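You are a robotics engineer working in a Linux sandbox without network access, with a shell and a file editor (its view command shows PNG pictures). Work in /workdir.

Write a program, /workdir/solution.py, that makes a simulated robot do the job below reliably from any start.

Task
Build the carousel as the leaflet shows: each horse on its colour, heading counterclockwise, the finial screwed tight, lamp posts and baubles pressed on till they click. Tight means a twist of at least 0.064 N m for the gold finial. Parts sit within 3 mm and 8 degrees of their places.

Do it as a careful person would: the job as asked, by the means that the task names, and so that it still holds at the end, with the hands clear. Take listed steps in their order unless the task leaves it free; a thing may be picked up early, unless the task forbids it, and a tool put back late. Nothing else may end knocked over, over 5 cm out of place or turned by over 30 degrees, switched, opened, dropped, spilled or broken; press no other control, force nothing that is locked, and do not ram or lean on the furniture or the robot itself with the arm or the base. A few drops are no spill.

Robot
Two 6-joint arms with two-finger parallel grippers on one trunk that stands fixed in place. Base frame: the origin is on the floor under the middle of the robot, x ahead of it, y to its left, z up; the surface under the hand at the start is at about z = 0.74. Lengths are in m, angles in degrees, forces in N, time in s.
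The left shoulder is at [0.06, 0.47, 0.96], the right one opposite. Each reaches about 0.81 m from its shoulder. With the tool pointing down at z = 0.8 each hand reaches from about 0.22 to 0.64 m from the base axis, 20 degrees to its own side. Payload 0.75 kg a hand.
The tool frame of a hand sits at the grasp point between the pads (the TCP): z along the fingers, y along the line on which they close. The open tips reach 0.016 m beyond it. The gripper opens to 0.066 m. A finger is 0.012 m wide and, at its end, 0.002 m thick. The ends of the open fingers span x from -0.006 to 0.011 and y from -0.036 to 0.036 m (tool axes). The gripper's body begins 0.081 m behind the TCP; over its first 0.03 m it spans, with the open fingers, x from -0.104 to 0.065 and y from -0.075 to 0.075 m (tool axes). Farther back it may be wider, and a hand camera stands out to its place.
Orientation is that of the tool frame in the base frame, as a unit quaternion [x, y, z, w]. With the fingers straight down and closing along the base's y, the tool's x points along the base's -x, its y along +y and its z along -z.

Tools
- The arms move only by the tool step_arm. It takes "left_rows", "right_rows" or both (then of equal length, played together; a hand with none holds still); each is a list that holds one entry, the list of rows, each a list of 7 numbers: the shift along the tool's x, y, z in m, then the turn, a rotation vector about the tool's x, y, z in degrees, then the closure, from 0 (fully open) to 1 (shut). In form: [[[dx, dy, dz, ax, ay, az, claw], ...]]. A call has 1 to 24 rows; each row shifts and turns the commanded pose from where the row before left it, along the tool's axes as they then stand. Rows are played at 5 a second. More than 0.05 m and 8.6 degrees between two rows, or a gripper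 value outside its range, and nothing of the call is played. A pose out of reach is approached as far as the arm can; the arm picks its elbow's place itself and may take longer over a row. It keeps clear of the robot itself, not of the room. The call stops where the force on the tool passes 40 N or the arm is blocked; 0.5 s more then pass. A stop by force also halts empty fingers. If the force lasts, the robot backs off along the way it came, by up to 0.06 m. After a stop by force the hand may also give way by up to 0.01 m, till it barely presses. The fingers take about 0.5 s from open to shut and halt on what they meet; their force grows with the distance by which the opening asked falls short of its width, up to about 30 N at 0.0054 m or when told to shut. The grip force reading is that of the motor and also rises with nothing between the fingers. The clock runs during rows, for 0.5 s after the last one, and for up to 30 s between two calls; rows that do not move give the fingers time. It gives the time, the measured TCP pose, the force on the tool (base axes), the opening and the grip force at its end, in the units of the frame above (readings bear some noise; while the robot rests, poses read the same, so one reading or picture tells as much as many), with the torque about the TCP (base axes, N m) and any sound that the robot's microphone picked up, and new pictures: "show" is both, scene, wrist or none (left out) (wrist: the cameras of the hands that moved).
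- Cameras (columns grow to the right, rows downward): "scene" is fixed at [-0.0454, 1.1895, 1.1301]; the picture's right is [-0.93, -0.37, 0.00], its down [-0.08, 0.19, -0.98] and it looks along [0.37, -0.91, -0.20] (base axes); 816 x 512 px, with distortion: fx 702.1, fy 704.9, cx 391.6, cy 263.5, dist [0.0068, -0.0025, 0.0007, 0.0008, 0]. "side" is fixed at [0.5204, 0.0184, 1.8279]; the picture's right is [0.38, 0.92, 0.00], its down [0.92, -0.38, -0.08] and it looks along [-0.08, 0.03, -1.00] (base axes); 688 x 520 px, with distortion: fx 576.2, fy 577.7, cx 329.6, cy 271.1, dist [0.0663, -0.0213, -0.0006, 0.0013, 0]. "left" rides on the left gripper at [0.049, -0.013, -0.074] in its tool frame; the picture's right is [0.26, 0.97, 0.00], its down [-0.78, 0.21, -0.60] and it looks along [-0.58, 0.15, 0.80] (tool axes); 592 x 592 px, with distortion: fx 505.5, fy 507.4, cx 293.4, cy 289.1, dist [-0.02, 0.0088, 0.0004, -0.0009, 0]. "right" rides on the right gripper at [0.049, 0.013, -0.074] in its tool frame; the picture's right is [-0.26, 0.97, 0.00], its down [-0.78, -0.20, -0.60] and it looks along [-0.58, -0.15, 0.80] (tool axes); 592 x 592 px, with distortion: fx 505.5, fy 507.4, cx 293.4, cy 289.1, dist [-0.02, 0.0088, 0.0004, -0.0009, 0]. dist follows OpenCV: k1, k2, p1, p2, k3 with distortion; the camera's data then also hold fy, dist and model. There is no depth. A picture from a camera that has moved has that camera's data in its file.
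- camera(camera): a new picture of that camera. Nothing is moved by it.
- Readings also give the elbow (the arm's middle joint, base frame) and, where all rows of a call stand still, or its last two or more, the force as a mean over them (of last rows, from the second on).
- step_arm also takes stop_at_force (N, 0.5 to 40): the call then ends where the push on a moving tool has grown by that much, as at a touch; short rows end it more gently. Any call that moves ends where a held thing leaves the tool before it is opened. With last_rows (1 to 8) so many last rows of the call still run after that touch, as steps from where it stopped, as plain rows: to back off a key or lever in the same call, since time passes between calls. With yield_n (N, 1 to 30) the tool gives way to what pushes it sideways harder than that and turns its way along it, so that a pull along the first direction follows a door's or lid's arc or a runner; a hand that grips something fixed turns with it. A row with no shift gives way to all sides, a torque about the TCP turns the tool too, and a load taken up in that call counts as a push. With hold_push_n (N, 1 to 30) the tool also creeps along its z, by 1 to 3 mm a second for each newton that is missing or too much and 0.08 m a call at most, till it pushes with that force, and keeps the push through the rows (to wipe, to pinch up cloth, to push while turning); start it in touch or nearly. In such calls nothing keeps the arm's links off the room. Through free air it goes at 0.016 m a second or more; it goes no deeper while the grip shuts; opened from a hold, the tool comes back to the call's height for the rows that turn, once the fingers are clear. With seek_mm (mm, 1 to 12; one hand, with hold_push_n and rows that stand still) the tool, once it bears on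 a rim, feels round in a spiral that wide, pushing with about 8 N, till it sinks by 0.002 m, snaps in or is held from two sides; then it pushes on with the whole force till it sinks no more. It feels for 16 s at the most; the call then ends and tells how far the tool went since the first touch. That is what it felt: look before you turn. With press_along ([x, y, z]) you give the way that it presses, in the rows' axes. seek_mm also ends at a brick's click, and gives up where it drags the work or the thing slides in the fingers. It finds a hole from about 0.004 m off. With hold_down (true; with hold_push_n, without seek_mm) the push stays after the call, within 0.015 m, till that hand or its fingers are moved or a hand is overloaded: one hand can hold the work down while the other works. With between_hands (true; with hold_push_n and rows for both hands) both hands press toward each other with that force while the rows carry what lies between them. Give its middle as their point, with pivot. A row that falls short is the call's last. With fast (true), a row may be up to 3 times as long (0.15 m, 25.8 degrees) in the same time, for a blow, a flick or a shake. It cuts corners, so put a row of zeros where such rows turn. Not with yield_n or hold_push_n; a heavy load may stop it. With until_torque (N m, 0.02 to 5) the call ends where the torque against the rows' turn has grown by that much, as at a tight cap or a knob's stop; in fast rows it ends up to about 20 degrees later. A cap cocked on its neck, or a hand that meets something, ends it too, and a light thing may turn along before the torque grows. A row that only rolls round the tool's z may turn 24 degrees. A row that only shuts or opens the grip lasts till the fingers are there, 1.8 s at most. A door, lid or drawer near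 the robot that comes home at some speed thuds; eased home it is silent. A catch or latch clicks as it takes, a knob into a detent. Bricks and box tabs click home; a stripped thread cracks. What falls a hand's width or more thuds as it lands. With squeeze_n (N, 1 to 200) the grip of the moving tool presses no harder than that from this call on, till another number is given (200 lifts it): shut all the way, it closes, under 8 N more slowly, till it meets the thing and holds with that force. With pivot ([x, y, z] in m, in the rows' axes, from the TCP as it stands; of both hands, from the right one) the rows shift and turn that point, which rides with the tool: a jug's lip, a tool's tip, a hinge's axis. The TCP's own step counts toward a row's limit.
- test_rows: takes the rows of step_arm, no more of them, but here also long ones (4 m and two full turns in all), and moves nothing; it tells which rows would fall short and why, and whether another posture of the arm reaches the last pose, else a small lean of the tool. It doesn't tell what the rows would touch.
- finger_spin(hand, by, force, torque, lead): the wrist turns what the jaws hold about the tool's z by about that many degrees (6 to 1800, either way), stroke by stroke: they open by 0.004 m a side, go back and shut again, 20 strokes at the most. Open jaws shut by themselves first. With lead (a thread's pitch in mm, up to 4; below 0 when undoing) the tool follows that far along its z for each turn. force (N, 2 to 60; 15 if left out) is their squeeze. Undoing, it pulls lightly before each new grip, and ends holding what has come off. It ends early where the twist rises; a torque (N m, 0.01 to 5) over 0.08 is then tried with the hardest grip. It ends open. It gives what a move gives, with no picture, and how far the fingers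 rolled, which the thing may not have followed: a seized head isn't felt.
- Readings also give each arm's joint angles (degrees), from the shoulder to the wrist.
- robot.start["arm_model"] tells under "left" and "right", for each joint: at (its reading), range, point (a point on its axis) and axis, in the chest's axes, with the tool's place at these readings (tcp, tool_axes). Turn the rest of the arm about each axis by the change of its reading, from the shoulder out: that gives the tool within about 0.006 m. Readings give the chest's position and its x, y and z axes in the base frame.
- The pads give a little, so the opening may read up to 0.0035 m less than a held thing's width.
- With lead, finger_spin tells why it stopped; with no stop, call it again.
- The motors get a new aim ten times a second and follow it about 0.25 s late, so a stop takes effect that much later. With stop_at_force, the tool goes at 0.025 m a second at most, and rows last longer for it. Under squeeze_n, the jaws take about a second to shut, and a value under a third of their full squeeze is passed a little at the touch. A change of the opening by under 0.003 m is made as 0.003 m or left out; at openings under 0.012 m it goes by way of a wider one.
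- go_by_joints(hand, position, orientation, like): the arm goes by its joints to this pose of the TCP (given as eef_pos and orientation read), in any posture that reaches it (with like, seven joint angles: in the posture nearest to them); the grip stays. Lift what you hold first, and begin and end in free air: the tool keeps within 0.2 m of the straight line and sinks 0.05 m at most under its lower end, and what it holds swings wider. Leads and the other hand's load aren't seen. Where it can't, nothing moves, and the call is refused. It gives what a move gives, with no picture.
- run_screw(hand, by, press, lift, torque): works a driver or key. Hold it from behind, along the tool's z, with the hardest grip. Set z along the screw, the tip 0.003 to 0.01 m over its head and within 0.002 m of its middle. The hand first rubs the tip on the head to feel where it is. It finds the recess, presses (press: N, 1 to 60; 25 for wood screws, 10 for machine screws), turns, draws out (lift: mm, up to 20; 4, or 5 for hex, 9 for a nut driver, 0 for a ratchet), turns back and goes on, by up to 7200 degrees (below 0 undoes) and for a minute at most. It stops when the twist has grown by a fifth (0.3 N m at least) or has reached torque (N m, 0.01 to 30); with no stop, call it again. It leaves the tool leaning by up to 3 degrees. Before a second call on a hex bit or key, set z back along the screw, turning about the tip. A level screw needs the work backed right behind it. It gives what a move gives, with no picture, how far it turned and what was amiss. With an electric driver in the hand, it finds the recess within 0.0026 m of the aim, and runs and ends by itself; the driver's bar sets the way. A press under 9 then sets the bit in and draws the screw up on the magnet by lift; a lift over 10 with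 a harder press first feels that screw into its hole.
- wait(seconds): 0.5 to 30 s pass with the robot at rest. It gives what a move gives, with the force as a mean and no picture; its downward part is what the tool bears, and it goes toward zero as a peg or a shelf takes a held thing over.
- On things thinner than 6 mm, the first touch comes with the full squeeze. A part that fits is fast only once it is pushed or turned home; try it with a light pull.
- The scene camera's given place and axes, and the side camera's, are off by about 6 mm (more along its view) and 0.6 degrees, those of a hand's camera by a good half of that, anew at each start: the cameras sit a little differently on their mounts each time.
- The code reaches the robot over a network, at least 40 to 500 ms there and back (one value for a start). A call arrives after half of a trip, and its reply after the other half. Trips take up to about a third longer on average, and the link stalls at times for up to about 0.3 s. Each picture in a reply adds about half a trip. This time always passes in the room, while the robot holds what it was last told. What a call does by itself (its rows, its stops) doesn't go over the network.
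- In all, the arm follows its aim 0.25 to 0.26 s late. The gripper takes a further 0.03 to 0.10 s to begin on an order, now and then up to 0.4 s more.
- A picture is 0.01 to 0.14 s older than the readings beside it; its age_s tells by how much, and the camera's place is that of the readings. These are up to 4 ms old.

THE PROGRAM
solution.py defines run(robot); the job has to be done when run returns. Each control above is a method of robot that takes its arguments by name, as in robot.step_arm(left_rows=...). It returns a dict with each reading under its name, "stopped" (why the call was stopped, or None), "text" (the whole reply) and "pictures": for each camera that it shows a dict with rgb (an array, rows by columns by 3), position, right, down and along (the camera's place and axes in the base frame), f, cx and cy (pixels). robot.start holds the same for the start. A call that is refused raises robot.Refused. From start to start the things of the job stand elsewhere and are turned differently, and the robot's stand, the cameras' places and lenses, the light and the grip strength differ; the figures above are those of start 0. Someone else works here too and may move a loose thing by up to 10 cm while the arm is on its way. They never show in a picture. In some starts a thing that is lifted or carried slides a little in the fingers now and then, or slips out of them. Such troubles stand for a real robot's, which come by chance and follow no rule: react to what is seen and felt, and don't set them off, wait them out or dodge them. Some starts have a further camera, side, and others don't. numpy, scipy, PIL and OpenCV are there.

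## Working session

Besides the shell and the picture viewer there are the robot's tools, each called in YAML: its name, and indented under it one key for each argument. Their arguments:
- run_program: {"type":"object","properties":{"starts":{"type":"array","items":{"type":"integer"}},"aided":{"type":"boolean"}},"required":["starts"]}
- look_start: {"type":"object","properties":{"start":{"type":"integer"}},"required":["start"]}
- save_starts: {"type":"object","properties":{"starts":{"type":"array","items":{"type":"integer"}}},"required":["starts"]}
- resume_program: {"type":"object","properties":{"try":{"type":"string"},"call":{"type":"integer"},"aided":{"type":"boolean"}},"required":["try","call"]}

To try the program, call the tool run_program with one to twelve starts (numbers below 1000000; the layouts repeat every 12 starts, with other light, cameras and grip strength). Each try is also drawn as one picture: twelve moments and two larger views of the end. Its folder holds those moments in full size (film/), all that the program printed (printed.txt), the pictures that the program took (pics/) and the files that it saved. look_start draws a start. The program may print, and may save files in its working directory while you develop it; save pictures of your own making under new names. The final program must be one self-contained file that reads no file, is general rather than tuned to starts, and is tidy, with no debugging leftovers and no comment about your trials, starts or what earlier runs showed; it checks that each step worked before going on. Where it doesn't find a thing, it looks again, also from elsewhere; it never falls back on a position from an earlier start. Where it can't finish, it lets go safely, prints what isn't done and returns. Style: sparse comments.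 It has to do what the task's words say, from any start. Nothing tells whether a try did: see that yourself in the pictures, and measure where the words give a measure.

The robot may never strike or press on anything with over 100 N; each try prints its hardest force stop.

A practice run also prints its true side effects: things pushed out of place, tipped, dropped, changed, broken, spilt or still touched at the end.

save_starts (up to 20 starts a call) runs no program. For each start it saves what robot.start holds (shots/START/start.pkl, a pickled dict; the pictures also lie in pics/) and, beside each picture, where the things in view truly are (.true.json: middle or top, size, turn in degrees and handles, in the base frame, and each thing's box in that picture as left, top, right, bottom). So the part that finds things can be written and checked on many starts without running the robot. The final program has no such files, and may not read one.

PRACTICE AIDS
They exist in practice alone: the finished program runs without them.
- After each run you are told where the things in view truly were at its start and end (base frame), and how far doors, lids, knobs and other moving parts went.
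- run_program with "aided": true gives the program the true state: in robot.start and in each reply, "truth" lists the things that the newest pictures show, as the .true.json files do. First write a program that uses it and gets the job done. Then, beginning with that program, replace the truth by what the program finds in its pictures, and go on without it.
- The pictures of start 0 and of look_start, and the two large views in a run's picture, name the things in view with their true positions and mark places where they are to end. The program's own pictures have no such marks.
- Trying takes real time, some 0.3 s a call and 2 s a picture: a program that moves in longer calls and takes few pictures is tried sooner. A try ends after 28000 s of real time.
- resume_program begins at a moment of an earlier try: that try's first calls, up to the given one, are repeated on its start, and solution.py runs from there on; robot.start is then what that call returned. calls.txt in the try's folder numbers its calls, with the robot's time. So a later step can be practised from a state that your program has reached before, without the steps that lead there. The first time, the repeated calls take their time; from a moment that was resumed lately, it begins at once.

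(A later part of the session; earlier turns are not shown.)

```bash
cd /workdir; cat src/10_core.py src/20_shapes.py src/40_arm.py
```

```text
"""Builds the toy carousel with both arms.

All poses are 4x4 matrices in the deck frame: origin in the middle of the carousel's deck, z up,
x toward the wind-up key. A part's own frame has its origin under its foot and z along its axis.
"""
import itertools

import cv2
import numpy as np
from scipy.sparse.csgraph import dijkstra
from scipy.spatial import ConvexHull, cKDTree
from scipy.spatial.transform import Rotation

DEG = np.pi / 180
MM = 1e-3
X, Y, Z = 0, 1, 2
DOWN = np.array([0, 0, -1.0])
LOOSE, HELD, MISSING, FITTED = range(4)
RANDOM = np.random.default_rng(1)
norm = np.linalg.norm
inv = np.linalg.inv


class Trouble(Exception):
    """A step did not work out; it may be tried again."""


class NoWay(Trouble):
    """An arm cannot get to a posture."""


# ---------------------------------------------------------------- geometry

def turn(axis, angle):
    angle = np.asarray(angle, float)
    m = np.tile(np.eye(4), angle.shape + (1, 1))
    i, j = (axis + 1) % 3, (axis + 2) % 3
    m[..., i, i] = m[..., j, j] = np.cos(angle)
    m[..., j, i] = np.sin(angle)
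    m[..., i, j] = -np.sin(angle)
    return m


def shift(x=0.0, y=0.0, z=0.0):
    p = np.stack(np.broadcast_arrays(x, y, z), -1)
    m = np.tile(np.eye(4), p.shape[:-1] + (1, 1))
    m[..., :3, 3] = p
    return m


def raised(pose, height):
    return shift(z=height) @ pose


def upright(pose):
    return shift(*pose[:3, 3]) @ turn(Z, np.arctan2(pose[1, 0], pose[0, 0]))


def frame(rotation, position):
    m = shift(*position)
    m[:3, :3] = rotation
    return m


def twist(v):
    """The pose of a shift v[:3] and a rotation vector v[3:]."""
    return frame(Rotation.from_rotvec(v[3:]).as_matrix(), v[:3])


def untwist(m):
    return np.r_[m[:3, 3], Rotation.from_matrix(m[:3, :3]).as_rotvec()]


def nudged(m, v):
    """The pose m shifted by v[:3] and turned about its own origin by v[3:], both in outer axes."""
    return frame(Rotation.from_rotvec(v[3:]).as_matrix() @ m[:3, :3], m[:3, 3] + v[:3])


def gap(a, b):
    """The nudge that takes pose a to pose b."""
    rotation = Rotation.from_matrix(b[..., :3, :3] @ np.swapaxes(a[..., :3, :3], -1, -2))
    return np.concatenate([b[..., :3, 3] - a[..., :3, 3], rotation.as_rotvec()], -1)


def apply(m, points):
    return np.asarray(points) @ np.swapaxes(m[..., :3, :3], -1, -2) + m[..., None, :3, 3]


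def unit(v):
    return v / (norm(v, axis=-1, keepdims=True) + 1e-12)


def wrap(angle, period=2 * np.pi):
    return (angle + period / 2) % period - period / 2


def between(a, b):
    """The shortest rotation vector that takes direction a to direction b."""
    axis = np.cross(a, b)
    return unit(axis) * np.arctan2(norm(axis), np.dot(a, b))


def bell(offsets, spread):
    return np.exp(-0.5 * (offsets ** 2).sum(-1) / spread ** 2)


def combos(*ranges):
    return np.array(list(itertools.product(*ranges)), float).T


# ---------------------------------------------------------------- shapes (given in mm)

WOOD, GREY, GOLD, WHITE, PURPLE, TEAL, PINK, BLACK, PALE, OTHER, HOLE = range(11)
TABLE_Z, TRAY_Z = -50 * MM, -38 * MM
TRAY_LOW, TRAY_HIGH = np.array([-105, -329]) * MM, np.array([125, 329]) * MM
DECK_RADIUS = 79 * MM
TRAY_SOCKETS, SOCKET_DEPTH = combos((5, -60), (-140, -225, -295)).T * MM, 7 * MM
TRAY_PEGS = [(80, y) for y in (-130, -180, -230, -280)] + [(102, y) for y in (139, 191, 243, 295)] + [(-15, 295)]
PATCHES = (PURPLE, WHITE, PINK, TEAL)


def placed(m, faces):
    return [(apply(m, corners), colour) for corners, colour in faces]


def lathe(profile, sides=24):
    """Faces of a turned body. Rows are (radius, height[, colours of the band that ends there])."""
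    a = np.arange(sides + 1) * 2 * np.pi / sides
    rings = [np.c_[r * np.cos(a), r * np.sin(a), np.full(sides + 1, z)] for r, z, *_ in profile]
    faces, colours = [], None
    for row, low, high in zip(profile[1:], rings, rings[1:]):
        colours = row[2:] or colours
        for k in range(sides):
            faces.append((np.array([low[k], low[k + 1], high[k + 1], high[k]]), colours[k * len(colours) // sides]))
    return faces


def decal(outline, z, colour):
    return [(np.c_[outline, np.full(len(outline), z)], colour)]


def hull(low, high, colour):
    """Faces of the body between two counterclockwise convex outlines."""
    low, high = np.array(low, float), np.array(high, float)
    walls = [np.array([low[k - 1], low[k], high[k], high[k - 1]]) for k in range(len(low))]
    return [(corners, colour) for corners in walls + [low[::-1], high]]


def prism(outline, z0, z1, colour):
    return hull(decal(outline, z0, colour)[0][0], decal(outline, z1, colour)[0][0], colour)


def oblong(x0, x1, y0, y1):
    return [(x0, y0), (x1, y0), (x1, y1), (x0, y1)]


def square(half):
    return oblong(-half, half, -half, half)


def disc(radius, sides=16):
    a = np.arange(sides) * 2 * np.pi / sides
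    return radius * np.c_[np.cos(a), np.sin(a)]


def slab(outline, y0, y1, colour):
    """A side outline (x, z) drawn out along y."""
    return placed(turn(X, np.pi / 2), prism(outline, -y1, -y0, colour))


class Shape:
    """A triangle mesh with its edges and an even sprinkle of surface points."""

    def __init__(self, faces, spacing=3.0):
        fans = [((c[0], c[k], c[k + 1]), colour) for c, colour in faces for k in range(1, len(c) - 1)]
        corners = np.array([f[0] for f in fans]) * MM
        across = np.cross(corners[:, 1] - corners[:, 0], corners[:, 2] - corners[:, 0])
        real = norm(across, axis=1) > 1e-10
        self.corners, self.normals = corners[real], unit(across[real])
        self.colours = np.array([f[1] for f in fans])[real]
        users = {}
        for index, triangle in enumerate(np.round(self.corners, 6)):
            for k in range(3):
                users.setdefault(tuple(sorted((tuple(triangle[k - 1]), tuple(triangle[k])))), []).append(index)
        self.edges = np.array(list(users))
        self.sides = np.array([(u[0], u[-1]) for u in users.values()])
        a, b = self.sides.T
        self.creased = (self.normals[a] * self.normals[b]).sum(1) < 0.6
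        self.marked = (a == b) | (self.colours[a] != self.colours[b])
        area = norm(across[real], axis=1) / 2
        rng = np.random.default_rng(0)
        count = int(6 * area.sum() / (spacing * MM) ** 2) + 300
        owner = rng.choice(len(area), count, p=area / area.sum())
        points = (rng.dirichlet(np.ones(3), count)[:, :, None] * self.corners[owner]).sum(1)
        keep = np.unique(np.floor(points / (spacing * MM)), axis=0, return_index=True)[1]
        keep = rng.permutation(keep)
        self.points, self.owner = points[keep], owner[keep]
        self.vertices = np.unique(np.round(self.corners.reshape(-1, 3), 6), axis=0)
        self.tips = self.vertices[ConvexHull(self.vertices).vertices]
        self.middle = (self.vertices.min(0) + self.vertices.max(0)) / 2
        self.radius = norm(self.vertices - self.middle, axis=1).max()


def post_shape():
    return Shape(lathe([(0, 0), (2.2, 0, HOLE), (6.8, 0, GOLD), (6.8, 8), (2.3, 12), (2.3, 27), (6.5, 29, WHITE),
                        (6.5, 40), (6.8, 40.05, GOLD), (6.8, 41.5), (1, 45.7), (0, 46)]), 2)


def bauble_shape():
    return Shape(lathe([(0, 0), (2.2, 0, HOLE), (7, 0, PURPLE), (7, 9), (7.8, 11.3), (8.15, 14), (7.1, 18),
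                        (4.7, 20.9), (0, 22.6)]), 2)


def finial_shape():
    return Shape(lathe([(0, 0), (2.7, 0, HOLE), (11.9, 0, GOLD), (11.9, 12), (4, 16), (7.8, 20), (7.8, 24), (3.9, 29),
                        (0.7, 35), (0, 35)]), 2)


def barrel_faces(colour):
    return lathe([(0, 10), (16.1, 10, colour), (17.05, 11), (17.05, 11.9), (17.2, 11.95, GOLD), (17.2, 15.05),
                  (17.05, 15.1, colour), (17.05, 44.9), (17.2, 44.95, GOLD), (17.2, 48.1), (17.05, 48.15, colour),
                  (17.05, 49.1), (16.1, 50.1), (0, 50.1)], 32)


def key_faces(colour):
    """The square tenon of a column, and the lower one's socket."""
    tenon = hull(np.c_[square(6.5), [0] * 4], np.c_[square(8), [1.5] * 4], PALE)[:5] + prism(square(8), 1.5, 10, PALE)[:4]
    return tenon + (decal(square(8.4), 50.15, HOLE) if colour == TEAL else [])


def column_shape(colour):
    rod = lathe([(2.9, 50), (2.9, 103, GOLD), (2, 104), (0, 104)], 12) if colour == WHITE else []
    return Shape(barrel_faces(colour) + key_faces(colour) + rod, 2.5)


def horse_shape(colour):
    faces = prism(oblong(-8, 8, -4.9, 4.9), 0, 10.3, GOLD)
    faces += lathe([(1.95, 10.3), (1.95, 44, GOLD)], 10) + lathe([(1.95, 58), (1.95, 88, GOLD), (0, 88)], 10)
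    faces += slab([(-15.3, 43.3), (12.4, 43.2), (13.3, 50), (5, 57.4), (-12.5, 57.2), (-17, 54)], -6, 6, colour)
    faces += slab([(4, 56), (13.3, 50), (17.6, 63), (16.7, 70.6), (14, 72), (9.6, 65.6)], -6, 6, colour)
    faces += slab([(16.6, 63), (23, 59.5), (25.4, 62), (18.7, 70.3), (15, 70)], -6, 6, colour)
    faces += slab(oblong(-6.5, 3.6, 50, 58), -6.5, 6.5, GOLD)
    faces += slab([(3.6, 58), (7, 58), (12, 71), (9.9, 71), (5.4, 65)], -2, 2, GOLD)
    faces += slab([(-24.9, 44.7), (-17.7, 52.4), (-16, 55.7), (-21, 56.3), (-24.8, 51.8)], -2, 2, GOLD)
    for y0, y1 in ((-6, -2.2), (2.2, 6)):
        faces += slab([(-19.8, 31), (-13.2, 37.3), (-9.4, 45), (-14.5, 46), (-22.4, 31.6)], y0, y1, colour)
        faces += slab([(8.2, 44), (15.3, 37.8), (19.7, 37.6), (12.7, 47)], y0, y1, colour)
        faces += slab([(12.4, 30.8), (14.8, 30), (19.7, 37.6), (15.3, 37.8)], y0, y1, colour)
    return Shape(faces, 2.5)


def canopy_shape():
    stripes = (PINK, WHITE) * 8
    faces = lathe([(0, 0), (72.5, 0, OTHER), (72.5, 6, *stripes), (75.1, 7.3, GOLD), (75, 8.9), (72.9, 9.4),
                   (15, 30, *stripes), (15, 46, WHITE), (3.35, 46), (0, 46, HOLE)], 48)
    for k in range(4):
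        faces += placed(turn(Z, k * 90 * DEG) @ shift(54), lathe(
            [(7.9, 13), (7.9, 21.7, WHITE), (1.9, 21.7), (1.9, 26.5, GOLD), (0, 26.5)], 12))
    return Shape(faces, 3.5)


def deck_shape():
    faces = lathe([(79, -38), (77.5, -8, OTHER), (79, -8), (79, -5.8), (77.8, -5.8), (77.8, 0), (0, 0, WOOD)], 64)
    faces += decal(square(8.4), 0.05, HOLE) + prism(oblong(80, 100, -11, 11), -26, -12, OTHER)
    for k, colour in enumerate(PATCHES):
        faces += placed(turn(Z, k * 90 * DEG), decal([(60, -16), (60, 16), (48, 27), (36, 16), (36, -16)], 0.03, colour)
                        + decal(oblong(42.65, 53.35, -8.35, 8.35), 0.06, HOLE)
                        + placed(shift(47, 47), lathe([(1.9, 0), (1.9, 5.3, GOLD), (0, 5.3)], 12)))
    return Shape(faces, 4)


def tray_shape():
    (x0, y0), (x1, y1) = TRAY_LOW / MM, TRAY_HIGH / MM
    faces = decal(oblong(x0, x1, y0, y1), -38, GREY) + prism(oblong(x0, x1, y0, y1), -50, -38, OTHER)[:4]
    for x in (5, -60):
        faces += decal(oblong(x - 8.4, x + 8.4, -303.4, -286.6), -37.95, HOLE)
        for y in (-140, -225):
            faces += decal(oblong(x - 5.35, x + 5.35, y - 8.35, y + 8.35), -37.95, HOLE)
    for x, y in TRAY_PEGS:
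        faces += placed(shift(x, y, -38), lathe([(1.8, 0), (1.8, 4, OTHER), (0, 4)], 8))
    return Shape(faces, 30)


def finger_shape(side):
    """A finger in tool axes, shut; side is +1 or -1 for the one on that side of y."""
    sections = [(16, -3.5, 8.5, 0, 2), (-20, -13, 15, 4, 17), (-50, -25, 27, 7.5, 26), (-72, -20, 20, 8, 27)]
    rings = [np.c_[oblong(x0, x1, *sorted((side * y0, side * y1))), np.full(4, z)] for z, x0, x1, y0, y1 in sections]
    return Shape([face for high, low in zip(rings, rings[1:]) for face in hull(low, high, BLACK)], 4)


DECK, TRAY, BARREL = deck_shape(), tray_shape(), Shape(barrel_faces(OTHER))
FINGER, FINGER_MATE = finger_shape(1), finger_shape(-1)

# ---------------------------------------------------------------- arms

UPPER_ARM, FOREARM, HAND = np.array([0.06, 0, 0.3]), 0.3, 0.1997
JOINT_LOW = np.array([-175, -104, 2, -175, -105, -175]) * DEG
JOINT_HIGH = np.array([175, 70, 178, 175, 126, 175]) * DEG
FULL_OPENING, PAD_END, PAD_HALF = 66 * MM, np.array([2.5, 0, 16]) * MM, 6 * MM
FRICTION = np.array([0.26, 0.85, 0.42, 0.15, 0.18, 0.3]) * DEG
COMPLIANCE = np.array([0.38, 0.29, 0.25, 0.5, 0.34, 1.75]) * DEG
JITTER = np.array([0.08, 0.2, 0.25, 0.3, 0.25, 0.3]) * DEG
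RUNWAY, RUNWAY_TILTS = 9 * MM, combos(*[(-2, -1, 0, 1, 2)] * 3).T * DEG
SHOULDER, JOINT_WEIGHTS = np.eye(6)[1], np.array([1, 1, 0.8, 0.35, 0.35, 0.2])
PARKED = np.array([0, -17, 110, 0, 85, 0]) * DEG
WORKPLACE = shift(0.52, 0, 0.79)
# Spread of the joint zeros, of the camera on its bracket and of the shoulder's place beside the deck.
ERROR_SPREAD = np.r_[[2.5 * DEG] * 6, [3.5 * MM] * 3, [0.4 * DEG] * 3, 0.05, 0.05, 0.012, 0.7 * DEG, 0.7 * DEG, 3 * DEG]
READING_SPREAD = np.r_[[0.15 * MM] * 3, [0.045 * DEG] * 3]


def links(q):
    """Frames of the upper arm, the forearm and the tool, seen from the shoulder."""
    q = np.moveaxis(q, -1, 0)
    upper = turn(Z, q[0]) @ turn(Y, q[1])
    fore = upper @ shift(*UPPER_ARM) @ turn(Y, q[2])
    return upper, fore, fore @ shift(z=FOREARM) @ turn(Z, q[3]) @ turn(Y, q[4]) @ turn(Z, q[5]) @ shift(z=HAND)


def angles(tool, near=None):
    """The joint angles of tool poses seen from the shoulder, with the wrist posture nearest to `near`."""
    wrist = tool[..., :3, 3] - HAND * tool[..., :3, 2]
    span, upper = norm(wrist, axis=-1), norm(UPPER_ARM)
    waist = np.arctan2(wrist[..., 1], wrist[..., 0])
    slope = np.arccos(wrist[..., 2] / span)
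    lift = slope - np.arccos(np.clip((upper ** 2 + span ** 2 - FOREARM ** 2) / (2 * upper * span), -1, 1))
    droop = slope + np.arccos(np.clip((FOREARM ** 2 + span ** 2 - upper ** 2) / (2 * FOREARM * span), -1, 1))
    lift = lift - np.arctan2(UPPER_ARM[0], UPPER_ARM[2])
    rest = turn(Y, -droop) @ turn(Z, -waist) @ tool
    q = np.stack([waist, lift, droop - lift, np.arctan2(rest[..., 1, 2], rest[..., 0, 2]),
                  np.arccos(np.clip(rest[..., 2, 2], -1, 1)), np.arctan2(rest[..., 2, 1], -rest[..., 2, 0])], -1)
    flipped = wrap(q * (1, 1, 1, 1, -1, 1) + (0, 0, 0, np.pi, 0, np.pi))
    if near is None:
        flip = np.abs(q[..., 3]) > 110 * DEG
    else:
        flip = np.abs(wrap(flipped - near)).sum(-1) < np.abs(wrap(q - near)).sum(-1)
    return np.where(flip[..., None], flipped, q)


def sag(q):
    """How far the soft joints hang beyond their command under the arm's own weight."""
    upper, fore, tool = links(q)
    hand = 0.1 * tool[..., :3, 2] - 0.03 * tool[..., :3, 0]
    outward = np.stack([np.cos(q[..., 0]), np.sin(q[..., 0]), 0 * q[..., 0]], -1)
    elbow, forearm, reach = ((v * outward).sum(-1) for v in (fore[..., :3, 3], FOREARM * fore[..., :3, 2], hand))
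    moment = np.cross(hand, (0, 0, -1))
    pitch = (fore @ turn(Z, q[..., 3]))[..., :3, 1]
    return DEG * np.stack([0 * elbow, 3.8 * elbow + 1.5 * forearm + 0.5 * reach, 1.9 * forearm + 1.5 * reach,
                           4 * (moment * fore[..., :3, 2]).sum(-1), 2.5 * (moment * pitch).sum(-1),
                           5 * (moment * tool[..., :3, 2]).sum(-1)], -1)


def jacobian(q, point):
    """Shift and turn of a point on the tool (in tool axes) per radian of each joint."""
    poses = links(q + 1e-6 * np.eye(7, 6, -1))[2] @ shift(*point)
    return np.array([gap(poses[0], pose) for pose in poses[1:]]).T / 1e-6


def strain(q):
    """A cost for awkward postures, infinite where the arm cannot work."""
    room = np.minimum(q - JOINT_LOW, JOINT_HIGH - q).min(-1) / DEG
    bend, pitch = q[..., 2] / DEG, np.abs(q[..., 4]) / DEG
    cost = sum(most * np.clip((soft - value) / (soft - hard), 0, None) ** 2 + np.where(value < hard, np.inf, 0)
               for value, hard, soft, most in ((room, 5, 14, 1), (bend, 29, 52, 1.5), (pitch, 13, 40, 3)))
    return cost + np.where(np.abs(q[..., 0]) > 100 * DEG, np.inf, 0)


class Arm:
    """One arm: its calibration against the deck and its moves. Joint angles q are as read."""

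    def __init__(self, robot, side):
        self.robot, self.side = robot, side
        sign = 1 if side == "right" else -1
        self.signs = np.array([sign, 1, 1, sign, 1, sign])
        self.shoulder = shift(*np.add(robot.start["chest position"], robot.start["arm_model"][side]["point"][1]))
        self.whites, self.sounds, self.mishaps = [], [], []
        self.note(robot.start)
        self.aim, self.bias, self.claw = self.q - sag(self.q), np.zeros(6), 0.0
        self.command = links(self.aim)[2]
        self.bracket = inv(self.shoulder @ links(self.q)[2]) @ View(robot.start["pictures"][side]).read
        self.stand = inv(WORKPLACE) @ self.shoulder
        self.errors, self.sightings = np.zeros(18), []
        self.part = self.hold = self.run = None

    def note(self, reply):
        def read(name):
            return np.array(reply[f"{self.side}_{name}"], float)

        tool = frame(Rotation.from_quat(read("orientation")).as_matrix(), read("eef_pos"))
        self.q = angles(inv(self.shoulder) @ tool, np.delete(read("joint angles"), 2) * DEG * self.signs)
        self.wrench, self.opening = np.r_[read("contact_force"), read("moment")], float(read("opening"))
        self.reply = reply
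        self.sounds += [str(reply["heard"])] if reply.get("heard") else []

    @property
    def base(self):
        return self.stand @ twist(self.errors[12:])

    @property
    def mount(self):
        return self.bracket @ twist(self.errors[6:12])

    def tool(self, q=None):
        return self.base @ links((self.q if q is None else q) + self.errors[:6])[2]

    def held(self):
        return self.tool() @ self.hold

    def joints(self, tool, near=None):
        return angles(inv(self.base) @ tool, near) - self.errors[:6]

    def cost(self, q):
        """A cost for awkward postures and for those near one that has failed."""
        return strain(q + self.errors[:6]) + sum(3 * bell((q - bad) * JOINT_WEIGHTS, 8 * DEG) for bad in self.mishaps)

    def cameras(self, q, errors):
        return self.stand @ twist(errors[12:]) @ links(q + errors[:6])[2] @ self.bracket @ twist(errors[6:12])

    def calibrate(self, q, camera, firmness):
        """Takes in one more measured camera pose and fits the arm's errors to all of them."""
        spread = inv(firmness) + np.diag(READING_SPREAD ** 2)
        self.sightings.append((q, camera, np.linalg.cholesky(inv(spread)).T))
        qs, cameras, weights = (np.array(v) for v in zip(*self.sightings))

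        def misses(errors):
            return (weights @ gap(cameras, self.cameras(qs, errors))[..., None])[..., 0]

        trust = np.ones(len(qs))
        for _ in range(5):
            now = misses(self.errors)
            slopes = np.stack([misses(self.errors + step) - now for step in 1e-5 * np.diag(ERROR_SPREAD)], -1) / 1e-5
            slopes, now = (slopes * trust[:, None, None]).reshape(-1, 18), (now * trust[:, None]).ravel()
            self.errors = self.errors - ERROR_SPREAD * np.linalg.solve(
                slopes.T @ slopes + np.eye(18), slopes.T @ now + self.errors / ERROR_SPREAD)
            trust = 1 / np.sqrt(1 + (misses(self.errors) ** 2).sum(1) / 40)
        return norm(misses(self.errors)[-1])

    def swing(self, q):
        """Goes by the joints, straight to this posture; False if the robot refuses."""
        aim = q - sag(q) + FRICTION * np.clip((q - self.q) / FRICTION, -1, 1)
        tool = self.shoulder @ links(aim)[2]
        try:
            self.note(self.robot.go_by_joints(hand=self.side, position=tool[:3, 3].tolist(),
                                              orientation=Rotation.from_matrix(tool[:3, :3]).as_quat().tolist(),
                                              like=np.insert(aim * self.signs / DEG, 2, 0).tolist()))
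        except self.robot.Refused:
            return False
        self.aim, self.command, self.bias = aim, links(aim)[2], np.zeros(6)
        self.take_stock()
        return True

    def take_stock(self):
        """Raises Trouble if the last move lost the part or was stopped."""
        stop, part = self.reply["stopped"], self.part
        if stop:
            self.aim, self.command = self.q, links(self.q)[2]
        if part and (self.opening < MM or "left the tool" in str(stop)):
            self.release(self.held(), MISSING)
            raise Trouble(f"the {part.kind.name} slipped out of the hand")
        if stop:
            self.mishaps.append(self.q)
            raise Trouble(f"the {self.side} arm was stopped")

    def release(self, pose, state):
        self.part.pose, self.part.state = pose, state
        self.part = self.hold = None

    def play(self, aims, opening=None, **options):
        """Plays these commanded postures, one a row."""
        if opening is not None:
            self.claw = float(np.clip(1 - opening / FULL_OPENING, 0, 1))
        path = [self.aim]
        for aim in aims:
            if np.abs(aim - path[-1]).max() > 60 * DEG:
                raise Trouble(f"the {self.side} arm cannot follow that path")
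            for pieces in itertools.count(1):
                postures = np.linspace(path[-1], aim, pieces + 1)
                steps = gap(links(postures[:-1])[2], links(postures[1:])[2])
                if (norm(steps.reshape(-1, 2, 3), axis=2) < (0.045, 8.3 * DEG)).all():
                    break
            path += list(postures[1:])
        for first in range(1, len(path), 24):
            rows = []
            for self.aim in path[first:first + 24]:
                step = untwist(inv(self.command) @ links(self.aim)[2])
                shifted, turned = step[:3].round(4), (step[3:] / DEG).round(2)
                self.command = self.command @ twist(np.r_[shifted, turned * DEG])
                rows.append([*shifted.tolist(), *turned.tolist(), self.claw])
            self.note(self.robot.step_arm(**{f"{self.side}_rows": [rows]}, **options))
            self.take_stock()

    def rest(self, rows=1, opening=None, **options):
        self.play([self.aim] * rows, opening, **options)

    def course(self, tools, pace):
        """Commands that take the tool straight through these poses, allowing for sag and friction."""
        aims, start, q = [], self.tool(), self.q
        drag = np.clip((self.aim - self.bias - q + sag(q)) / FRICTION, -1, 1)
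        for tool in tools:
            step = gap(start, tool)
            count = int(max(norm(step[:3]) / pace, norm(step[3:]) / (7.7 * DEG))) + 1
            for share in np.arange(1, count + 1) / count:
                before, q = q, self.joints(nudged(start, step * share), q)
                drag = np.clip(drag + (q - before) / (0.06 * DEG), -1, 1)
                aims.append(q - sag(q) + FRICTION * drag + self.bias)
            start = tool
        return aims

    def glide(self, *tools, pace=0.02, **options):
        self.play(self.course(tools, pace), **options)

    def slacken(self, **options):
        """Takes all push off the tool."""
        self.play([self.q - sag(self.q)], **options)

    def motions(self, point):
        """How a point of the tool moves per radian of each joint."""
        return self.base[:3, :3] @ jacobian(self.q + self.errors[:6], point)[:3]

    def give(self, force, point):
        """The change of command that makes a point of the tool push with this force."""
        return COMPLIANCE * (force @ self.motions(point))

    def land(self, tool, **options):
        """Rises and comes down on this pose with every joint sliding, so that friction acts alike each time."""
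        q, drag = self.joints(tool, self.q), FRICTION * np.sign(self.run)
        here, there = self.q - sag(self.q) - drag, q - sag(q) + self.bias
        top = there - drag - 2 * self.run
        end = there + drag
        self.play([here, here - self.run / 2, top, top, end - 1.5 * self.run, end - self.run, end, end], **options)

    def confirm(self, tool, slack):
        """Raises Trouble unless the fingertips have got this near to a pose."""
        if norm(apply(self.tool() - tool, [PAD_END])) > slack:
            self.mishaps.append(self.joints(tool, self.q))
            raise Trouble(f"the {self.side} hand falls short")

    def poise(self, tool, point, tolerance, tries=4):
        """Lands on a pose in free air till a point of the tool is near enough, learning how far the joints fall short."""
        q, place = self.joints(tool, self.q), tool @ shift(*point)
        tops = [nudged(place, np.r_[0, 0, RUNWAY, tilt]) for tilt in RUNWAY_TILTS]
        runs = q - self.joints(np.array(tops) @ shift(*-point), q)
        self.run = runs[((np.abs(runs) / JITTER).min(1) - np.abs(runs).max(1) // (8 * DEG)).argmax()]
        for attempt in range(tries):
            self.land(tool)
            self.bias = self.bias + (q - self.q) / (1.2 + attempt)
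            if norm(apply(self.tool(), [point])[0] - place[:3, 3]) < tolerance:
                break

    def lift(self, height, pace=0.02):
        """Goes straight up, drawing in where the arm would be stretched too far, or else by the shoulder alone."""
        tool = raised(self.tool(), height)
        inward = unit(np.r_[(self.base - tool)[:2, 3], 0])
        tools = shift(*np.outer(inward, np.arange(0, height, 3 * MM))) @ tool
        aims = self.course([tools[np.argmax(self.joints(tools, self.q)[:, 2] + self.errors[2] > 22 * DEG)]], pace)
        if np.abs(np.diff([self.aim, *aims], axis=0)).max() > 30 * DEG:
            aims = [self.aim - SHOULDER * (2 * height + 2 * FRICTION)]
        self.play(aims)

    def locate(self, view):
        """Gives a view of this arm its camera's pose and the fingers that stand in it."""
        tool = self.tool(view.q)
        view.pose = tool @ self.mount
        view.screens = [(FINGER, tool @ shift(y=view.opening / 2)), (FINGER_MATE, tool @ shift(y=-view.opening / 2))]

    def look(self):
        self.rest(show="wrist")
        view = View(self.reply["pictures"][self.side])
        view.arm, view.q, view.opening = self, self.q, self.opening
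        self.locate(view)
        white = view.white_point()
        if white is not None and self.part is None:
            self.whites.append(white)
        view.classify(np.median(self.whites or [(4.9, 4.85, 4.8)], 0))
        return view
```

```bash
cd /workdir; cat src/62_parts.py src/64_grips.py
```

```text
# ---------------------------------------------------------------- finding the parts

class Kind:
    """A sort of part. `period` is the turn about its axis after which it is the same (0: round), `rests` are the
    tilts at which it stands or lies, `mouth` is how deep it goes into or onto its place, `grip` is the height and
    width of the piece that the fingers take, and `pinches` are height, width, least and greatest skew of the odd
    grips that do for moving it."""

    def __init__(self, name, shape, colour, period, rests, mouth, grip, pinches=()):
        self.name, self.shape, self.colour = name, shape, colour
        self.period, self.rests, self.mouth = period * DEG, np.array(rests) * DEG, mouth * MM
        self.grip_height, self.width = np.array(grip) * MM
        self.pinches = np.reshape(pinches, (-1, 4)) * (MM, MM, DEG, DEG)


POST = Kind("lamp post", post_shape(), GOLD, 0, (0, 90, 90, 90, 70, 110), 5.3, (34, 13.4),
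            [(4, 13.6, 0, 25), (32, 13.4, 0, 25), (38, 13.4, 0, 25), (23, 46, 78, 90)])
BAUBLE = Kind("bauble", bauble_shape(), PURPLE, 0, (0, 83, 83, 83, 50, 130), 4.8, (12.5, 16),
              [(14.3, 16.3, 0, 30), (14.3, 16.3, 30, 90)])
FINIAL = Kind("finial", finial_shape(), GOLD, 0, (0, 86, 86, 108), 2, (8, 24), [(6, 24, 0, 25), (22, 15.6, 0, 30)])
LOWER = Kind("lower column", column_shape(TEAL), TEAL, 90, (0, 90, 90, 180), 10, (43, 34), [(30, 34, 0, 15), (17, 34, 0, 15)])
UPPER = Kind("upper column", column_shape(WHITE), WHITE, 90, (0, 90), 10, (43, 34), [(30, 34, 0, 15)])
CANOPY = Kind("canopy", canopy_shape(), PINK, 90, (0, 0, 8), 54, (38, 30))
HORSES = [Kind(f"{name} horse", horse_shape(colour), colour, 360, (0, 90), 10, (81, 4))
          for name, colour in zip(("purple", "white", "pink", "teal"), PATCHES)]
COLUMNS = LOWER, UPPER
SEARCH_ORDER = [CANOPY, HORSES[0], HORSES[2], HORSES[3], LOWER, UPPER, HORSES[1], BAUBLE, FINIAL, POST]
SEARCH_AREA = np.dstack([FLOOR_PLAN, ground(FLOOR_PLAN)])[1::3, 1::3]


def facing(period, pose, goal):
    """The goal, turned about its axis by whole periods (0: by any angle) to be nearest to this attitude."""
    angle = np.arctan2(*(inv(goal) @ pose)[1::-1, 0])
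    return goal @ turn(Z, period * round(angle / period) if period else angle)


def socketed(poses):
    return (norm(poses[..., None, :2, 3] - TRAY_SOCKETS, axis=-1).min(-1) < 8 * MM) & (poses[..., 2, 2] > 0.99)


def dropped(shape, poses):
    """The poses lowered or raised till the shape touches the ground or the floor of a socket."""
    points = apply(poses, shape.tips)
    return shift(z=(ground(points) - points[..., 2]).max(1) - SOCKET_DEPTH * socketed(poses)) @ poses


def likeness(shape, poses, views, count=90):
    """For each pose, how well the pictures show the shape's colours there and not beside it; 1 at best."""
    owner = shape.owner[:count]
    points, colours = apply(poses, shape.points[:count]), shape.colours[owner]
    normals = shape.normals[owner] @ np.swapaxes(poses[:, :3, :3], 1, 2)
    agreed, seen = np.zeros((2, 2, len(poses)))
    for view in views:
        facing = (unit(view.pose[:3, 3] - points) * normals).sum(-1)
        pixels = view.project(np.array([points, points + 3 * MM * normals]))
        weight = np.clip([3 * facing, 1.6 - 4 * np.abs(facing)], 0, 1) * view.shows(pixels) * (colours < OTHER)
        agreed, seen = agreed + (view.share(pixels, colours) * weight).sum(2), seen + weight.sum(2)
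    inside, beside = agreed / (seen + 0.02 * len(owner) * (1 + len(views)))
    return inside - 0.6 * beside


def best_views(point, views, count):
    """The nearest views that show this point."""
    showing = [v for v in views if v.shows(v.project(point + 0.008 * np.eye(4, 3, -1))).any()]
    return sorted(showing, key=lambda v: norm(v.pose[:3, 3] - point))[:count]


def poll(points, views, colours):
    """The share of the views that show one of these colours at each point."""
    votes, voters = 0, 0.4
    for view in views:
        pixels = view.project(points)
        shown = view.shows(pixels) & (unit(view.pose[:3, 3] - points)[..., 2] > 0.35)
        votes, voters = votes + sum(view.share(pixels, colour) for colour in colours) * shown, voters + shown
    return np.float32(votes / voters)


def disc_mask(radius):
    return cv2.getStructuringElement(cv2.MORPH_ELLIPSE, (2 * radius + 1,) * 2)


def colour_spots(colour, views, area, count):
    """Places above these cells of the search area where the views agree on a colour."""
    points = SEARCH_AREA[area] + np.array([7, 17, 30, 46])[:, None, None] * (0, 0, MM)
    votes = np.zeros((len(points), *area.shape), np.float32)
    votes[:, area] = np.maximum(poll(points, views, [colour]) - 0.5 * poll(points, views, [WOOD, GREY]), 0)
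    votes = np.array([cv2.GaussianBlur(layer, (0, 0), 0.6) for layer in votes])
    top = votes.max(0)
    peaks = (top >= cv2.dilate(top, disc_mask(3))) & (top > 0.12) & area
    return points[votes.argmax(0)[peaks], np.flatnonzero(peaks[area])][np.argsort(-top[peaks])[:count]]


def guess_poses(kind, spot, views, count=400):
    """Resting poses of a part about this spot that look most like the pictures, and the best likeness."""
    shape = kind.shape
    spins = RANDOM.uniform(0, 2 * np.pi, (2, count))
    if kind in HORSES:
        spins[1] = RANDOM.choice((-90, 90), count) * DEG
    poses = turn(Z, spins[0]) @ turn(Y, RANDOM.choice(kind.rests, count)) @ turn(Z, spins[1])
    anchors = RANDOM.choice(shape.points[shape.colours[shape.owner] == kind.colour], (count, 2)).mean(1)
    poses[:, :3, 3] = spot - apply(poses, anchors[:, None])[:, 0]
    poses = dropped(shape, poses)
    scores = likeness(shape, poses, views, 50)
    return poses[np.argsort(-scores)[:32]], scores.max()


def climb(shape, poses, views):
    """Slides and turns each pose on the ground toward more likeness, keeping fewer and fewer of them."""
    for size, keep in ((1, 24), (0.8, 16), (0.7, 10), (0.5, 6), (0.35, 4), (0.25, 3)):
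        steps = size * RANDOM.normal(0, 1, (3, len(poses), 200 // len(poses)))
        steps[:, :, 0] = 0
        middles = apply(poses, shape.middle[None])
        tries = shift(*steps[:2] * (2.5 * MM + shape.radius / 25)) @ shift(*middles.T).swapaxes(0, 1) @ turn(
            Z, steps[2] * 7 * MM / shape.radius) @ shift(*-middles.T).swapaxes(0, 1) @ poses[:, None]
        tries = dropped(shape, tries.reshape(-1, 4, 4))
        scores = likeness(shape, tries, views).reshape(len(poses), -1)
        best = np.argsort(-scores.max(1))[:keep]
        poses = tries.reshape(len(poses), -1, 4, 4)[best, scores[best].argmax(1)]
    return poses, scores[best].max(1)


def anchored(kind, start, spread=(5, 5, 5, 10, 10, 10), axes=None):
    """A prior for fit_shape that holds a part near the pose `start`, with this spread in mm and degrees
    along and about the frame `axes`, or about the part's middle."""
    middle = shift(*kind.shape.middle)
    axes = shift(*(start @ middle)[:3, 3]) if axes is None else axes
    spread = np.array(spread) * np.repeat([MM, DEG], 3)

    def prior(pose):
        lever = np.eye(6)
        lever[:3, 3:] = np.cross(axes[:3, 3] - (pose @ middle)[:3, 3], np.eye(3))
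        root = np.kron(np.eye(2), axes[:3, :3].T) @ lever / spread[:, None]
        stiffness = root.T @ root
        if not kind.period:
            stiffness[3:, 3:] += 1e6 * np.outer(pose[:3, 2], pose[:3, 2])
        return stiffness, gap(pose @ middle, start @ middle)
    return prior


def search(kind, views, things, wanted, area, least):
    """Poses of up to so many parts of a kind, in views that are covered by the things known so far."""
    found, guesses, shape = [], [], kind.shape
    for spot in colour_spots(kind.colour, views, area, 10 + 3 * wanted):
        near = best_views(spot, views, 5)
        if near:
            guesses.append((*guess_poses(kind, spot, near, 800 if kind in HORSES else 400), near))
    guesses.sort(key=lambda guess: -guess[1])
    fits = []
    for poses, _, near in guesses[:4 + 2 * wanted]:
        poses, scores = climb(shape, poses, near)
        if scores[0] > 0.2:
            starts = [poses[0], *(p for p in poses[1:] if norm(p[:3, 2] - poses[0][:3, 2]) > 0.4)]
            fits += [refine(kind, right_way_round(kind, start, near), near, things)
                     for start in starts + look_alikes(kind, poses[0])]
    for pose, quality in sorted(fits, key=lambda fit: -fit[1]):
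        if len(found) < wanted and quality > least and not any(overlap(shape, pose, shape, other) for other in found):
            found.append(pose)
    return found


def look_alikes(kind, pose):
    """Poses that are easily taken for this one."""
    if kind in (BAUBLE, FINIAL):
        bulk = np.array([0, 0, 11 * MM if kind is BAUBLE else 7 * MM])
        turns = np.r_[[np.eye(4)], turn(Z, np.arange(0, 360, 45) * DEG) @ turn(Y, kind.rests[1])]
        return list(dropped(kind.shape, shift(*apply(pose, [bulk])[0]) @ turns @ shift(*-bulk)))
    if kind is POST and abs(pose[2, 2]) < 0.85 or kind in HORSES:
        middle = apply(pose, kind.shape.middle[None])[0]
        return [shift(*middle) @ turn(Z, np.pi) @ shift(*-middle) @ pose]
    return [pose @ turn(Z, 45 * DEG)] if kind is CANOPY else []


def right_way_round(kind, pose, views):
    """A part's pose, end for end if it is the lower column and the views show its pale tenon at the other end."""
    def paleness(pose):
        points, total = apply(pose, np.c_[disc(4), [10] * 16] * MM), 0
        for view in views:
            pixels = view.project(points)
            weight = np.clip(unit(points - view.pose[:3, 3]) @ pose[:3, 2] - 0.15, 0, 0.5) * view.shows(pixels)
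            total += weight @ (view.share(pixels, PALE) + view.share(pixels, WOOD) - 0.4)
        return total

    other = pose @ shift(z=60 * MM) @ turn(X, np.pi)
    return dropped(kind.shape, other[None])[0] if kind is LOWER and paleness(other) > paleness(pose) + 0.3 else pose


def refine(kind, start, views, things, prior=None, reaches=(7, 4, 3, 2)):
    """Fits a part's edges; gives the pose and how good it is, from 0 to 1."""
    near = [(shape, pose) for shape, pose in things if norm(pose[:3, 3] - start[:3, 3]) < 0.3]
    pose, met, _, _ = fit_shape(kind.shape, start, views[:4], prior or anchored(kind, start), near, reaches)
    return pose, np.sqrt(met * max(likeness(kind.shape, pose[None], views, 300)[0], 0))


def squared(kind, pose, views, others, trust):
    """A column's pose, turned about its axis till its square ends lie on edges in the pictures.

    `trust` favours the turn that it has."""
    key = Shape([(corners, index % OTHER) for index, (corners, _) in enumerate(key_faces(kind.colour))])
    turns = np.arange(-45, 45)[:, None] * DEG
    poses = pose @ turn(Z, turns[:, 0])
    scores = np.zeros(len(poses))
    for view in views:
        shade = cv2.GaussianBlur(np.log(np.float32(view.rgb) + 20), (0, 0), 0.7)
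        for index, turned in enumerate(poses):
            points, normals, _ = view.outline(key, turned, [(BARREL, pose), *others], 1.5)
            if len(points):
                a, b = (cv2.remap(shade, np.float32(view.project(points) + k * normals)[None], None, cv2.INTER_LINEAR)[0]
                        for k in (-1, 1))
                scores[index] += (np.sqrt(norm(a - b, axis=1).clip(0, 0.4)) - 0.22).sum()
    return poses[np.argmax(cv2.GaussianBlur(scores[:, None], (0, 0), 1.2)[:, 0] * (1 + trust * bell(turns, 6 * DEG)))]


def overlap(shape, pose, other, other_pose):
    """Whether two shapes stand in the same place."""
    distances = cKDTree(apply(other_pose, other.points)).query(apply(pose, shape.points[:200]))[0]
    return (distances < 2.5 * MM).mean() > 0.2

# ---------------------------------------------------------------- grips

SLANTS = np.array([0, 15, 25, 33, 40, 47, 54, 62, 75, 90, 105, 120, 135, -15, -25, -33, -40, -47, -54, -62, -75, -90,
                   -105, -120, -135]) * DEG
SLANT_COSTS = np.where(np.abs(SLANTS) > 80 * DEG, np.inf, 0.5 * SLANTS ** 2)
SPIN_STEP = 7.5 * DEG
SPINS = turn(Z, np.arange(48) * SPIN_STEP)
FINGER_ROOM, RELEASE_ROOM, HOVER, LINE_UP = np.array([11, 5, 35, 12]) * MM
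HOP_COST = 3.0


def holds(kind, lying=False):
    """For each slant of the fingers against a part's axis, the part's pose in the hand that pinches it.

    At positive slants the camera is above the fingers when the part is upright."""
    sin, cos = np.abs(np.sin(SLANTS)), np.cos(SLANTS)
    depth = kind.width / 2 if kind not in HORSES else 6 * MM if lying else 20 * MM
    beyond = np.minimum(8 * MM * sin, depth - MM - PAD_HALF * np.abs(cos))
    height = kind.grip_height - PAD_HALF * (1 - sin) * np.sign(cos)
    return shift(*PAD_END) @ turn(Y, np.pi - SLANTS) @ shift(np.sign(SLANTS) * beyond, 0, -height)


def grips(kind, poses):
    """The hand's pose for each pose of a part, slant and spin."""
    return np.reshape([pose @ SPINS @ inv(holds(kind, pose[2, 2] < 0.8))[:, None] for pose in poses],
                      (-1, len(SLANTS), len(SPINS), 4, 4))


def levelled(kind, pose):
    """A round part's pose, turned about its axis till its y axis is level."""
    return pose if kind.period else pose @ turn(Z, np.arctan2(-pose[2, 1], -pose[2, 0]))


def effort(arm, tools, terrain, opening, rise=HOVER / 2):
    """A cost for working at each of these tool poses, which are reached from above; infinite where it cannot be."""
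    shape, tools = tools.shape[:-2], tools.reshape(-1, 4, 4)
    cost = np.where(tools[:, 2, 2] < 0.1, 0, np.inf)
    q = arm.joints(tools)
    cost += arm.cost(q) + 0.3 * arm.cost(arm.joints(raised(tools, rise), q))
    good = np.isfinite(cost)
    good[good] = terrain.clears(tools[good], opening)
    good[good] = terrain.spares(arm, q[good])
    cost[good] += 1.0 * ~terrain.clears(tools[good], opening, 3 * MM)
    return np.where(good, cost, np.inf).reshape(shape)


def alike(kind, costs):
    """The least of the costs of spins that give the same grip."""
    return costs.reshape(*costs.shape[:-1], -1, round(kind.period / SPIN_STEP) or 1).min(-2)


def symmetries(kind):
    return SPINS[::round(kind.period / SPIN_STEP) or 1]


def any_grip(part, arm, terrain):
    """The best grip of any attitude that does for moving a part: its cost, the tool's pose and the opening."""
    azimuth, lean, spin = combos(range(0, 360, 10), range(0, 60, 5), range(0, 360, 10)) * DEG
    attitudes = turn(Z, azimuth) @ turn(Y, np.pi - lean) @ turn(Z, spin)
    attitudes = attitudes[np.abs(attitudes[:, 2, 1]) < 0.4]
    skews = np.arcsin(np.abs(attitudes[:, :3, 1] @ part.pose[:3, 2]))
    best = np.inf, None, None
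    for height, width, least, greatest in part.kind.pinches:
        for most in (greatest,) if least else (8 * DEG, greatest):
            chosen = (skews >= least) & (skews <= most)
            opening = width + 8 * MM + 15 * MM * np.sin(most - least)
            for depth, penalty in ((10.5, 0), (13, 0.5)) if chosen.any() else ():
                tools = shift(*apply(part.pose, [(0, 0, height)])[0]) @ attitudes[chosen] @ shift(-PAD_END[0], 0, -depth * MM)
                costs = effort(arm, tools, terrain, opening) + penalty + 2 * np.minimum(skews[chosen], 0.6) + 3 * np.abs(
                    tools[:, 2, 1]) + 0.5 * tools[:, 2, 2] + 0.5
                if costs.min() < best[0]:
                    best = costs.min(), tools[costs.argmin()], opening
    return best


def efforts(kind, poses, arms, terrain, room, rise=HOVER / 2):
    """The effort for each arm, pose of a part, slant and spin."""
    return np.array([effort(arm, grips(kind, poses), terrain, kind.width + room, rise) for arm in arms])


def best_grip(part, arms, terrain, ahead=0.0, onward=(0.5, 0.5)):
    """The cheapest grip on a part: its cost, the arm, the tool's pose and the opening.

    `ahead` holds the costs that follow each arm, slant and spin, `onward` those that follow each arm's odd grips."""
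    kind, options = part.kind, []
    pose = levelled(kind, part.pose)
    tools = grips(kind, [pose])[0]
    for room, penalty in ((FINGER_ROOM, 0), (7 * MM, 0.7)):
        costs = efforts(kind, pose[None], arms, terrain, room)[:, 0] + ahead + 6 * np.abs(tools[..., 2, 1]) + penalty
        side, slant, spin = np.unravel_index(costs.argmin(), costs.shape)
        options.append((costs.min(), arms[side], tools[slant, spin], kind.width + room))
    for arm, later in zip(arms, onward):
        if min(option[0] for option in options) > later + 1.5:
            cost, tool, opening = any_grip(part, arm, terrain)
            options.append((cost + later, arm, tool, opening))
    return min(options, key=lambda option: option[0])


def best_pose(arm, poses, terrain, room, extra=0.0, rise=HOVER / 2):
    """Of these poses for the part in the hand and their equals, the cheapest: its cost, index and pose."""
    if not len(poses):
        return np.inf, None, None
    poses = poses[:, None] @ symmetries(arm.part.kind)
    costs = effort(arm, poses @ inv(arm.hold), terrain, arm.opening + room, rise) + np.reshape(extra, (-1, 1))
    index = np.unravel_index(costs.argmin(), costs.shape)
    return costs[index], index[0], poses[index]


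def free_spots(radius, arms, terrain):
    """Places on free, level ground near either arm and between them."""
    heights = terrain.heights
    level = np.abs(heights - ground(FLOOR_PLAN)) + cv2.morphologyEx(heights, cv2.MORPH_GRADIENT, disc_mask(1)) < MM
    level[tuple(cells(TRAY_SOCKETS).T)] = False
    level &= FLOOR_PLAN[..., 0] > -0.29
    spare = CELL * cv2.distanceTransform(np.uint8(level & (heights < -0.02)), cv2.DIST_L2, 3) - radius
    fair = np.where(spare > 8 * MM, np.minimum(spare, 0.045), -9) - 0.03 * norm(FLOOR_PLAN - (-0.1, 0), axis=2)
    off = np.array([np.abs(norm(FLOOR_PLAN - arm.base[:2, 3], axis=2) - 0.48) for arm in arms])
    scores = [fair - 0.3 * remoteness for remoteness in (*off, off.max(0))]
    return [FLOOR_PLAN[np.unravel_index(score.argmax(), score.shape)] for score in scores if score.max() > -1]


def resting_places(part, arms, terrain):
    """Poses in which a part can be put down: standing, and lying if it lies now."""
    kind, lying = part.kind, part.pose[2, 2] < 0.8
    attitudes = list(turn(Z, np.arange(0, kind.period or 1e-6, 30 * DEG)))
    if lying and kind is not CANOPY:
        spin = np.arctan2(part.pose[2, 1], -part.pose[2, 0])
        attitudes += list(turn(Z, np.arange(0, 360, 30) * DEG) @ turn(Y, kind.rests[1]) @ turn(Z, spin))
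    spots = free_spots(kind.shape.radius if lying or kind is CANOPY else 20 * MM, arms, terrain)
    places = [shift(*spot) @ attitude @ shift(z=-kind.shape.middle[2]) for spot in spots for attitude in attitudes]
    return dropped(kind.shape, np.reshape(places, (-1, 4, 4)))


class Route:
    """The cheapest way to get a part to one of the goals, by putting it down and taking it anew where need be."""

    def __init__(self, part, goals, arms, terrain):
        kind = part.kind
        self.places = resting_places(part, arms, terrain)
        rests = alike(kind, efforts(kind, self.places, arms, terrain, FINGER_ROOM))
        ahead = alike(kind, efforts(kind, goals, arms, terrain, RELEASE_ROOM, kind.mouth + LINE_UP)).min(1)
        ahead = ahead + SLANT_COSTS[:, None]
        wobbly = (self.places[:, 2, 2] > 0.9) * (kind is POST) * 2.0
        for _ in range(3):
            self.worth = (rests + ahead[:, None]).min((0, 2, 3), initial=np.inf) + HOP_COST + wobbly
            ahead = np.minimum(ahead, (rests + self.worth[:, None, None]).min(1, initial=np.inf))
        tilting = np.abs(self.places[:, 2, 2] - part.pose[2, 2])
        onward = (rests.min((2, 3)) + self.worth + 10 * tilting).min(1, initial=np.inf) + 1
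        self.cost, self.arm, self.tool, self.opening = best_grip(
            part, arms, terrain, np.tile(ahead, len(SPINS) // ahead.shape[2]), onward)


def longest_stroke(arm, pose, hold, terrain):
    """The longest row of hand poses that turns the finial clockwise where it stands."""
    tools = np.tile(pose @ SPINS[::-1] @ inv(hold), (2, 1, 1))
    costs, q = effort(arm, tools, terrain, FINIAL.width + FINGER_ROOM), arm.joints(tools)
    best, first = slice(0, 0), 0
    for last in range(len(tools)):
        if costs[last] > 2.5:
            first = last + 1
        elif np.abs(q[last] - q[last - 1]).max() > 20 * DEG:
            first = last
        if best.stop - best.start < last + 1 - first <= 22:
            best = slice(first, last + 1)
    return tools[best]


def brink(points):
    """How near points on the tray are to rolling off its far edge, from 0 to 1 at the edge."""
    return np.clip((points[..., 0] - TRAY_HIGH[0]) / (15 * MM) + 1, 0, 2) ** 2 * (points[..., 2] > TRAY_Z - MM)


def remoteness(spots, arms, terrain):
    """For each of these spots on the ground, how far a small part has to be pushed from there till a hand gets at it."""
    lean, spin = combos((25, 35, 45, 55), (0, 180)) * DEG
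    free = terrain.height(spots, 7.5 * MM) < spots[:, 2] + MM
    easy, distance = np.zeros(len(spots), bool), np.inf
    for arm in arms:
        outward = (spots - arm.base[:3, 3])[:, :2]
        tools = (shift(*spots.T) @ turn(Z, np.arctan2(*outward.T[::-1])))[free, None] @ shift(z=19 * MM) @ turn(
            Y, np.pi - lean) @ turn(Z, spin) @ shift(*-PAD_END / 3)
        easy[free] |= effort(arm, tools, terrain, 30 * MM).min(1) < 1.2
        distance = np.minimum(distance, norm(outward, axis=1))
    tree = cKDTree(spots[free])
    steps = tree.sparse_distance_matrix(tree, 9 * MM, output_type="coo_matrix")
    steps.data *= 1 + 12 * brink(tree.data[steps.row])
    ways = np.ones(len(spots))
    if easy.any():
        ways[free] = dijkstra(steps, indices=np.flatnonzero(easy[free]), min_only=True)
    return np.where(free, np.minimum(ways, 1) + 0.6 * distance, np.inf)


def pushes(part, rake, arms, terrain):
    """Pushes on a part with the foot of the shape `rake`: the rake's first poses, their shifts and their costs."""
    spots = part.middle[:2] + combos(*[np.arange(-27, 28) * 6 * MM] * 2).T
    spots = np.c_[spots, ground(spots)]
    costs = remoteness(spots, arms, terrain)
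    spots, costs = spots[np.isfinite(costs)], costs[np.isfinite(costs)]
    heading, yaw, aside, length, level = combos(range(0, 360, 10), range(0, 360, 90), (-15, -8, -4, 0, 4, 8, 15),
                                                (12, 22, 34), (TABLE_Z, TRAY_Z))
    half_length, half_width = np.where(yaw % 180 == 0, [[8], [5]], [[5], [8]]) * MM
    lanes = shift(*part.middle[:2]) @ turn(Z, heading * DEG) @ shift(y=aside * MM)
    points = apply(part.pose, part.shape.points[:250])
    ahead, across, height = np.moveaxis(apply(inv(lanes), points), 2, 0)
    behind = np.where(np.abs(across) < half_width[:, None] + 3 * MM, ahead, 1).min(1) - half_length - 4 * MM
    starts = lanes @ shift(behind, 0, level + 4 * MM) @ turn(Z, yaw * DEG)
    met = (np.abs(across) < half_width[:, None] - MM) & (np.abs(height - starts[:, 2, 3:] - 5 * MM) < 4 * MM)
    good = met.sum(1) > 5
    shifts = lanes[:, :3, 0] * (length[:, None] + 4) * MM
    moves = lanes[:, :3, 0] * (length * (1 - np.abs(aside) / 22) * MM)[:, None]
    points = points[points[:, 2] > terrain.height(points, 3 * MM) - MM]
    for share in np.linspace(0, 1, 5):
        good[good] = terrain.headroom(shift(*share * shifts[good].T) @ starts[good], rake.points, 3 * MM) > MM
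        good[good] = terrain.headroom(shift(*(0.2 + share) * moves[good].T), points, 0) > -4 * MM
    here, tree = np.r_[part.middle[:2], ground(part.middle)], cKDTree(spots)
    strays = np.array([-1, 0, 1])[:, None] * (10 + np.abs(aside) + 8 * (half_width < 6 * MM)) * DEG
    ends = here + (turn(Z, strays)[:, good, :3, :3] @ moves[good, :, None])[..., 0] * [[[[0.9]]], [[[1.2]]]]
    gains = (costs[tree.query(ends)[1]] + 0.1 * brink(ends)).mean((0, 1)) - costs[tree.query(here)[1]] - 0.1 * brink(here)
    useful = gains <= max(gains.min(initial=0), -3 * MM)
    return starts[good][useful], shifts[good][useful], 200 * gains[useful]
```

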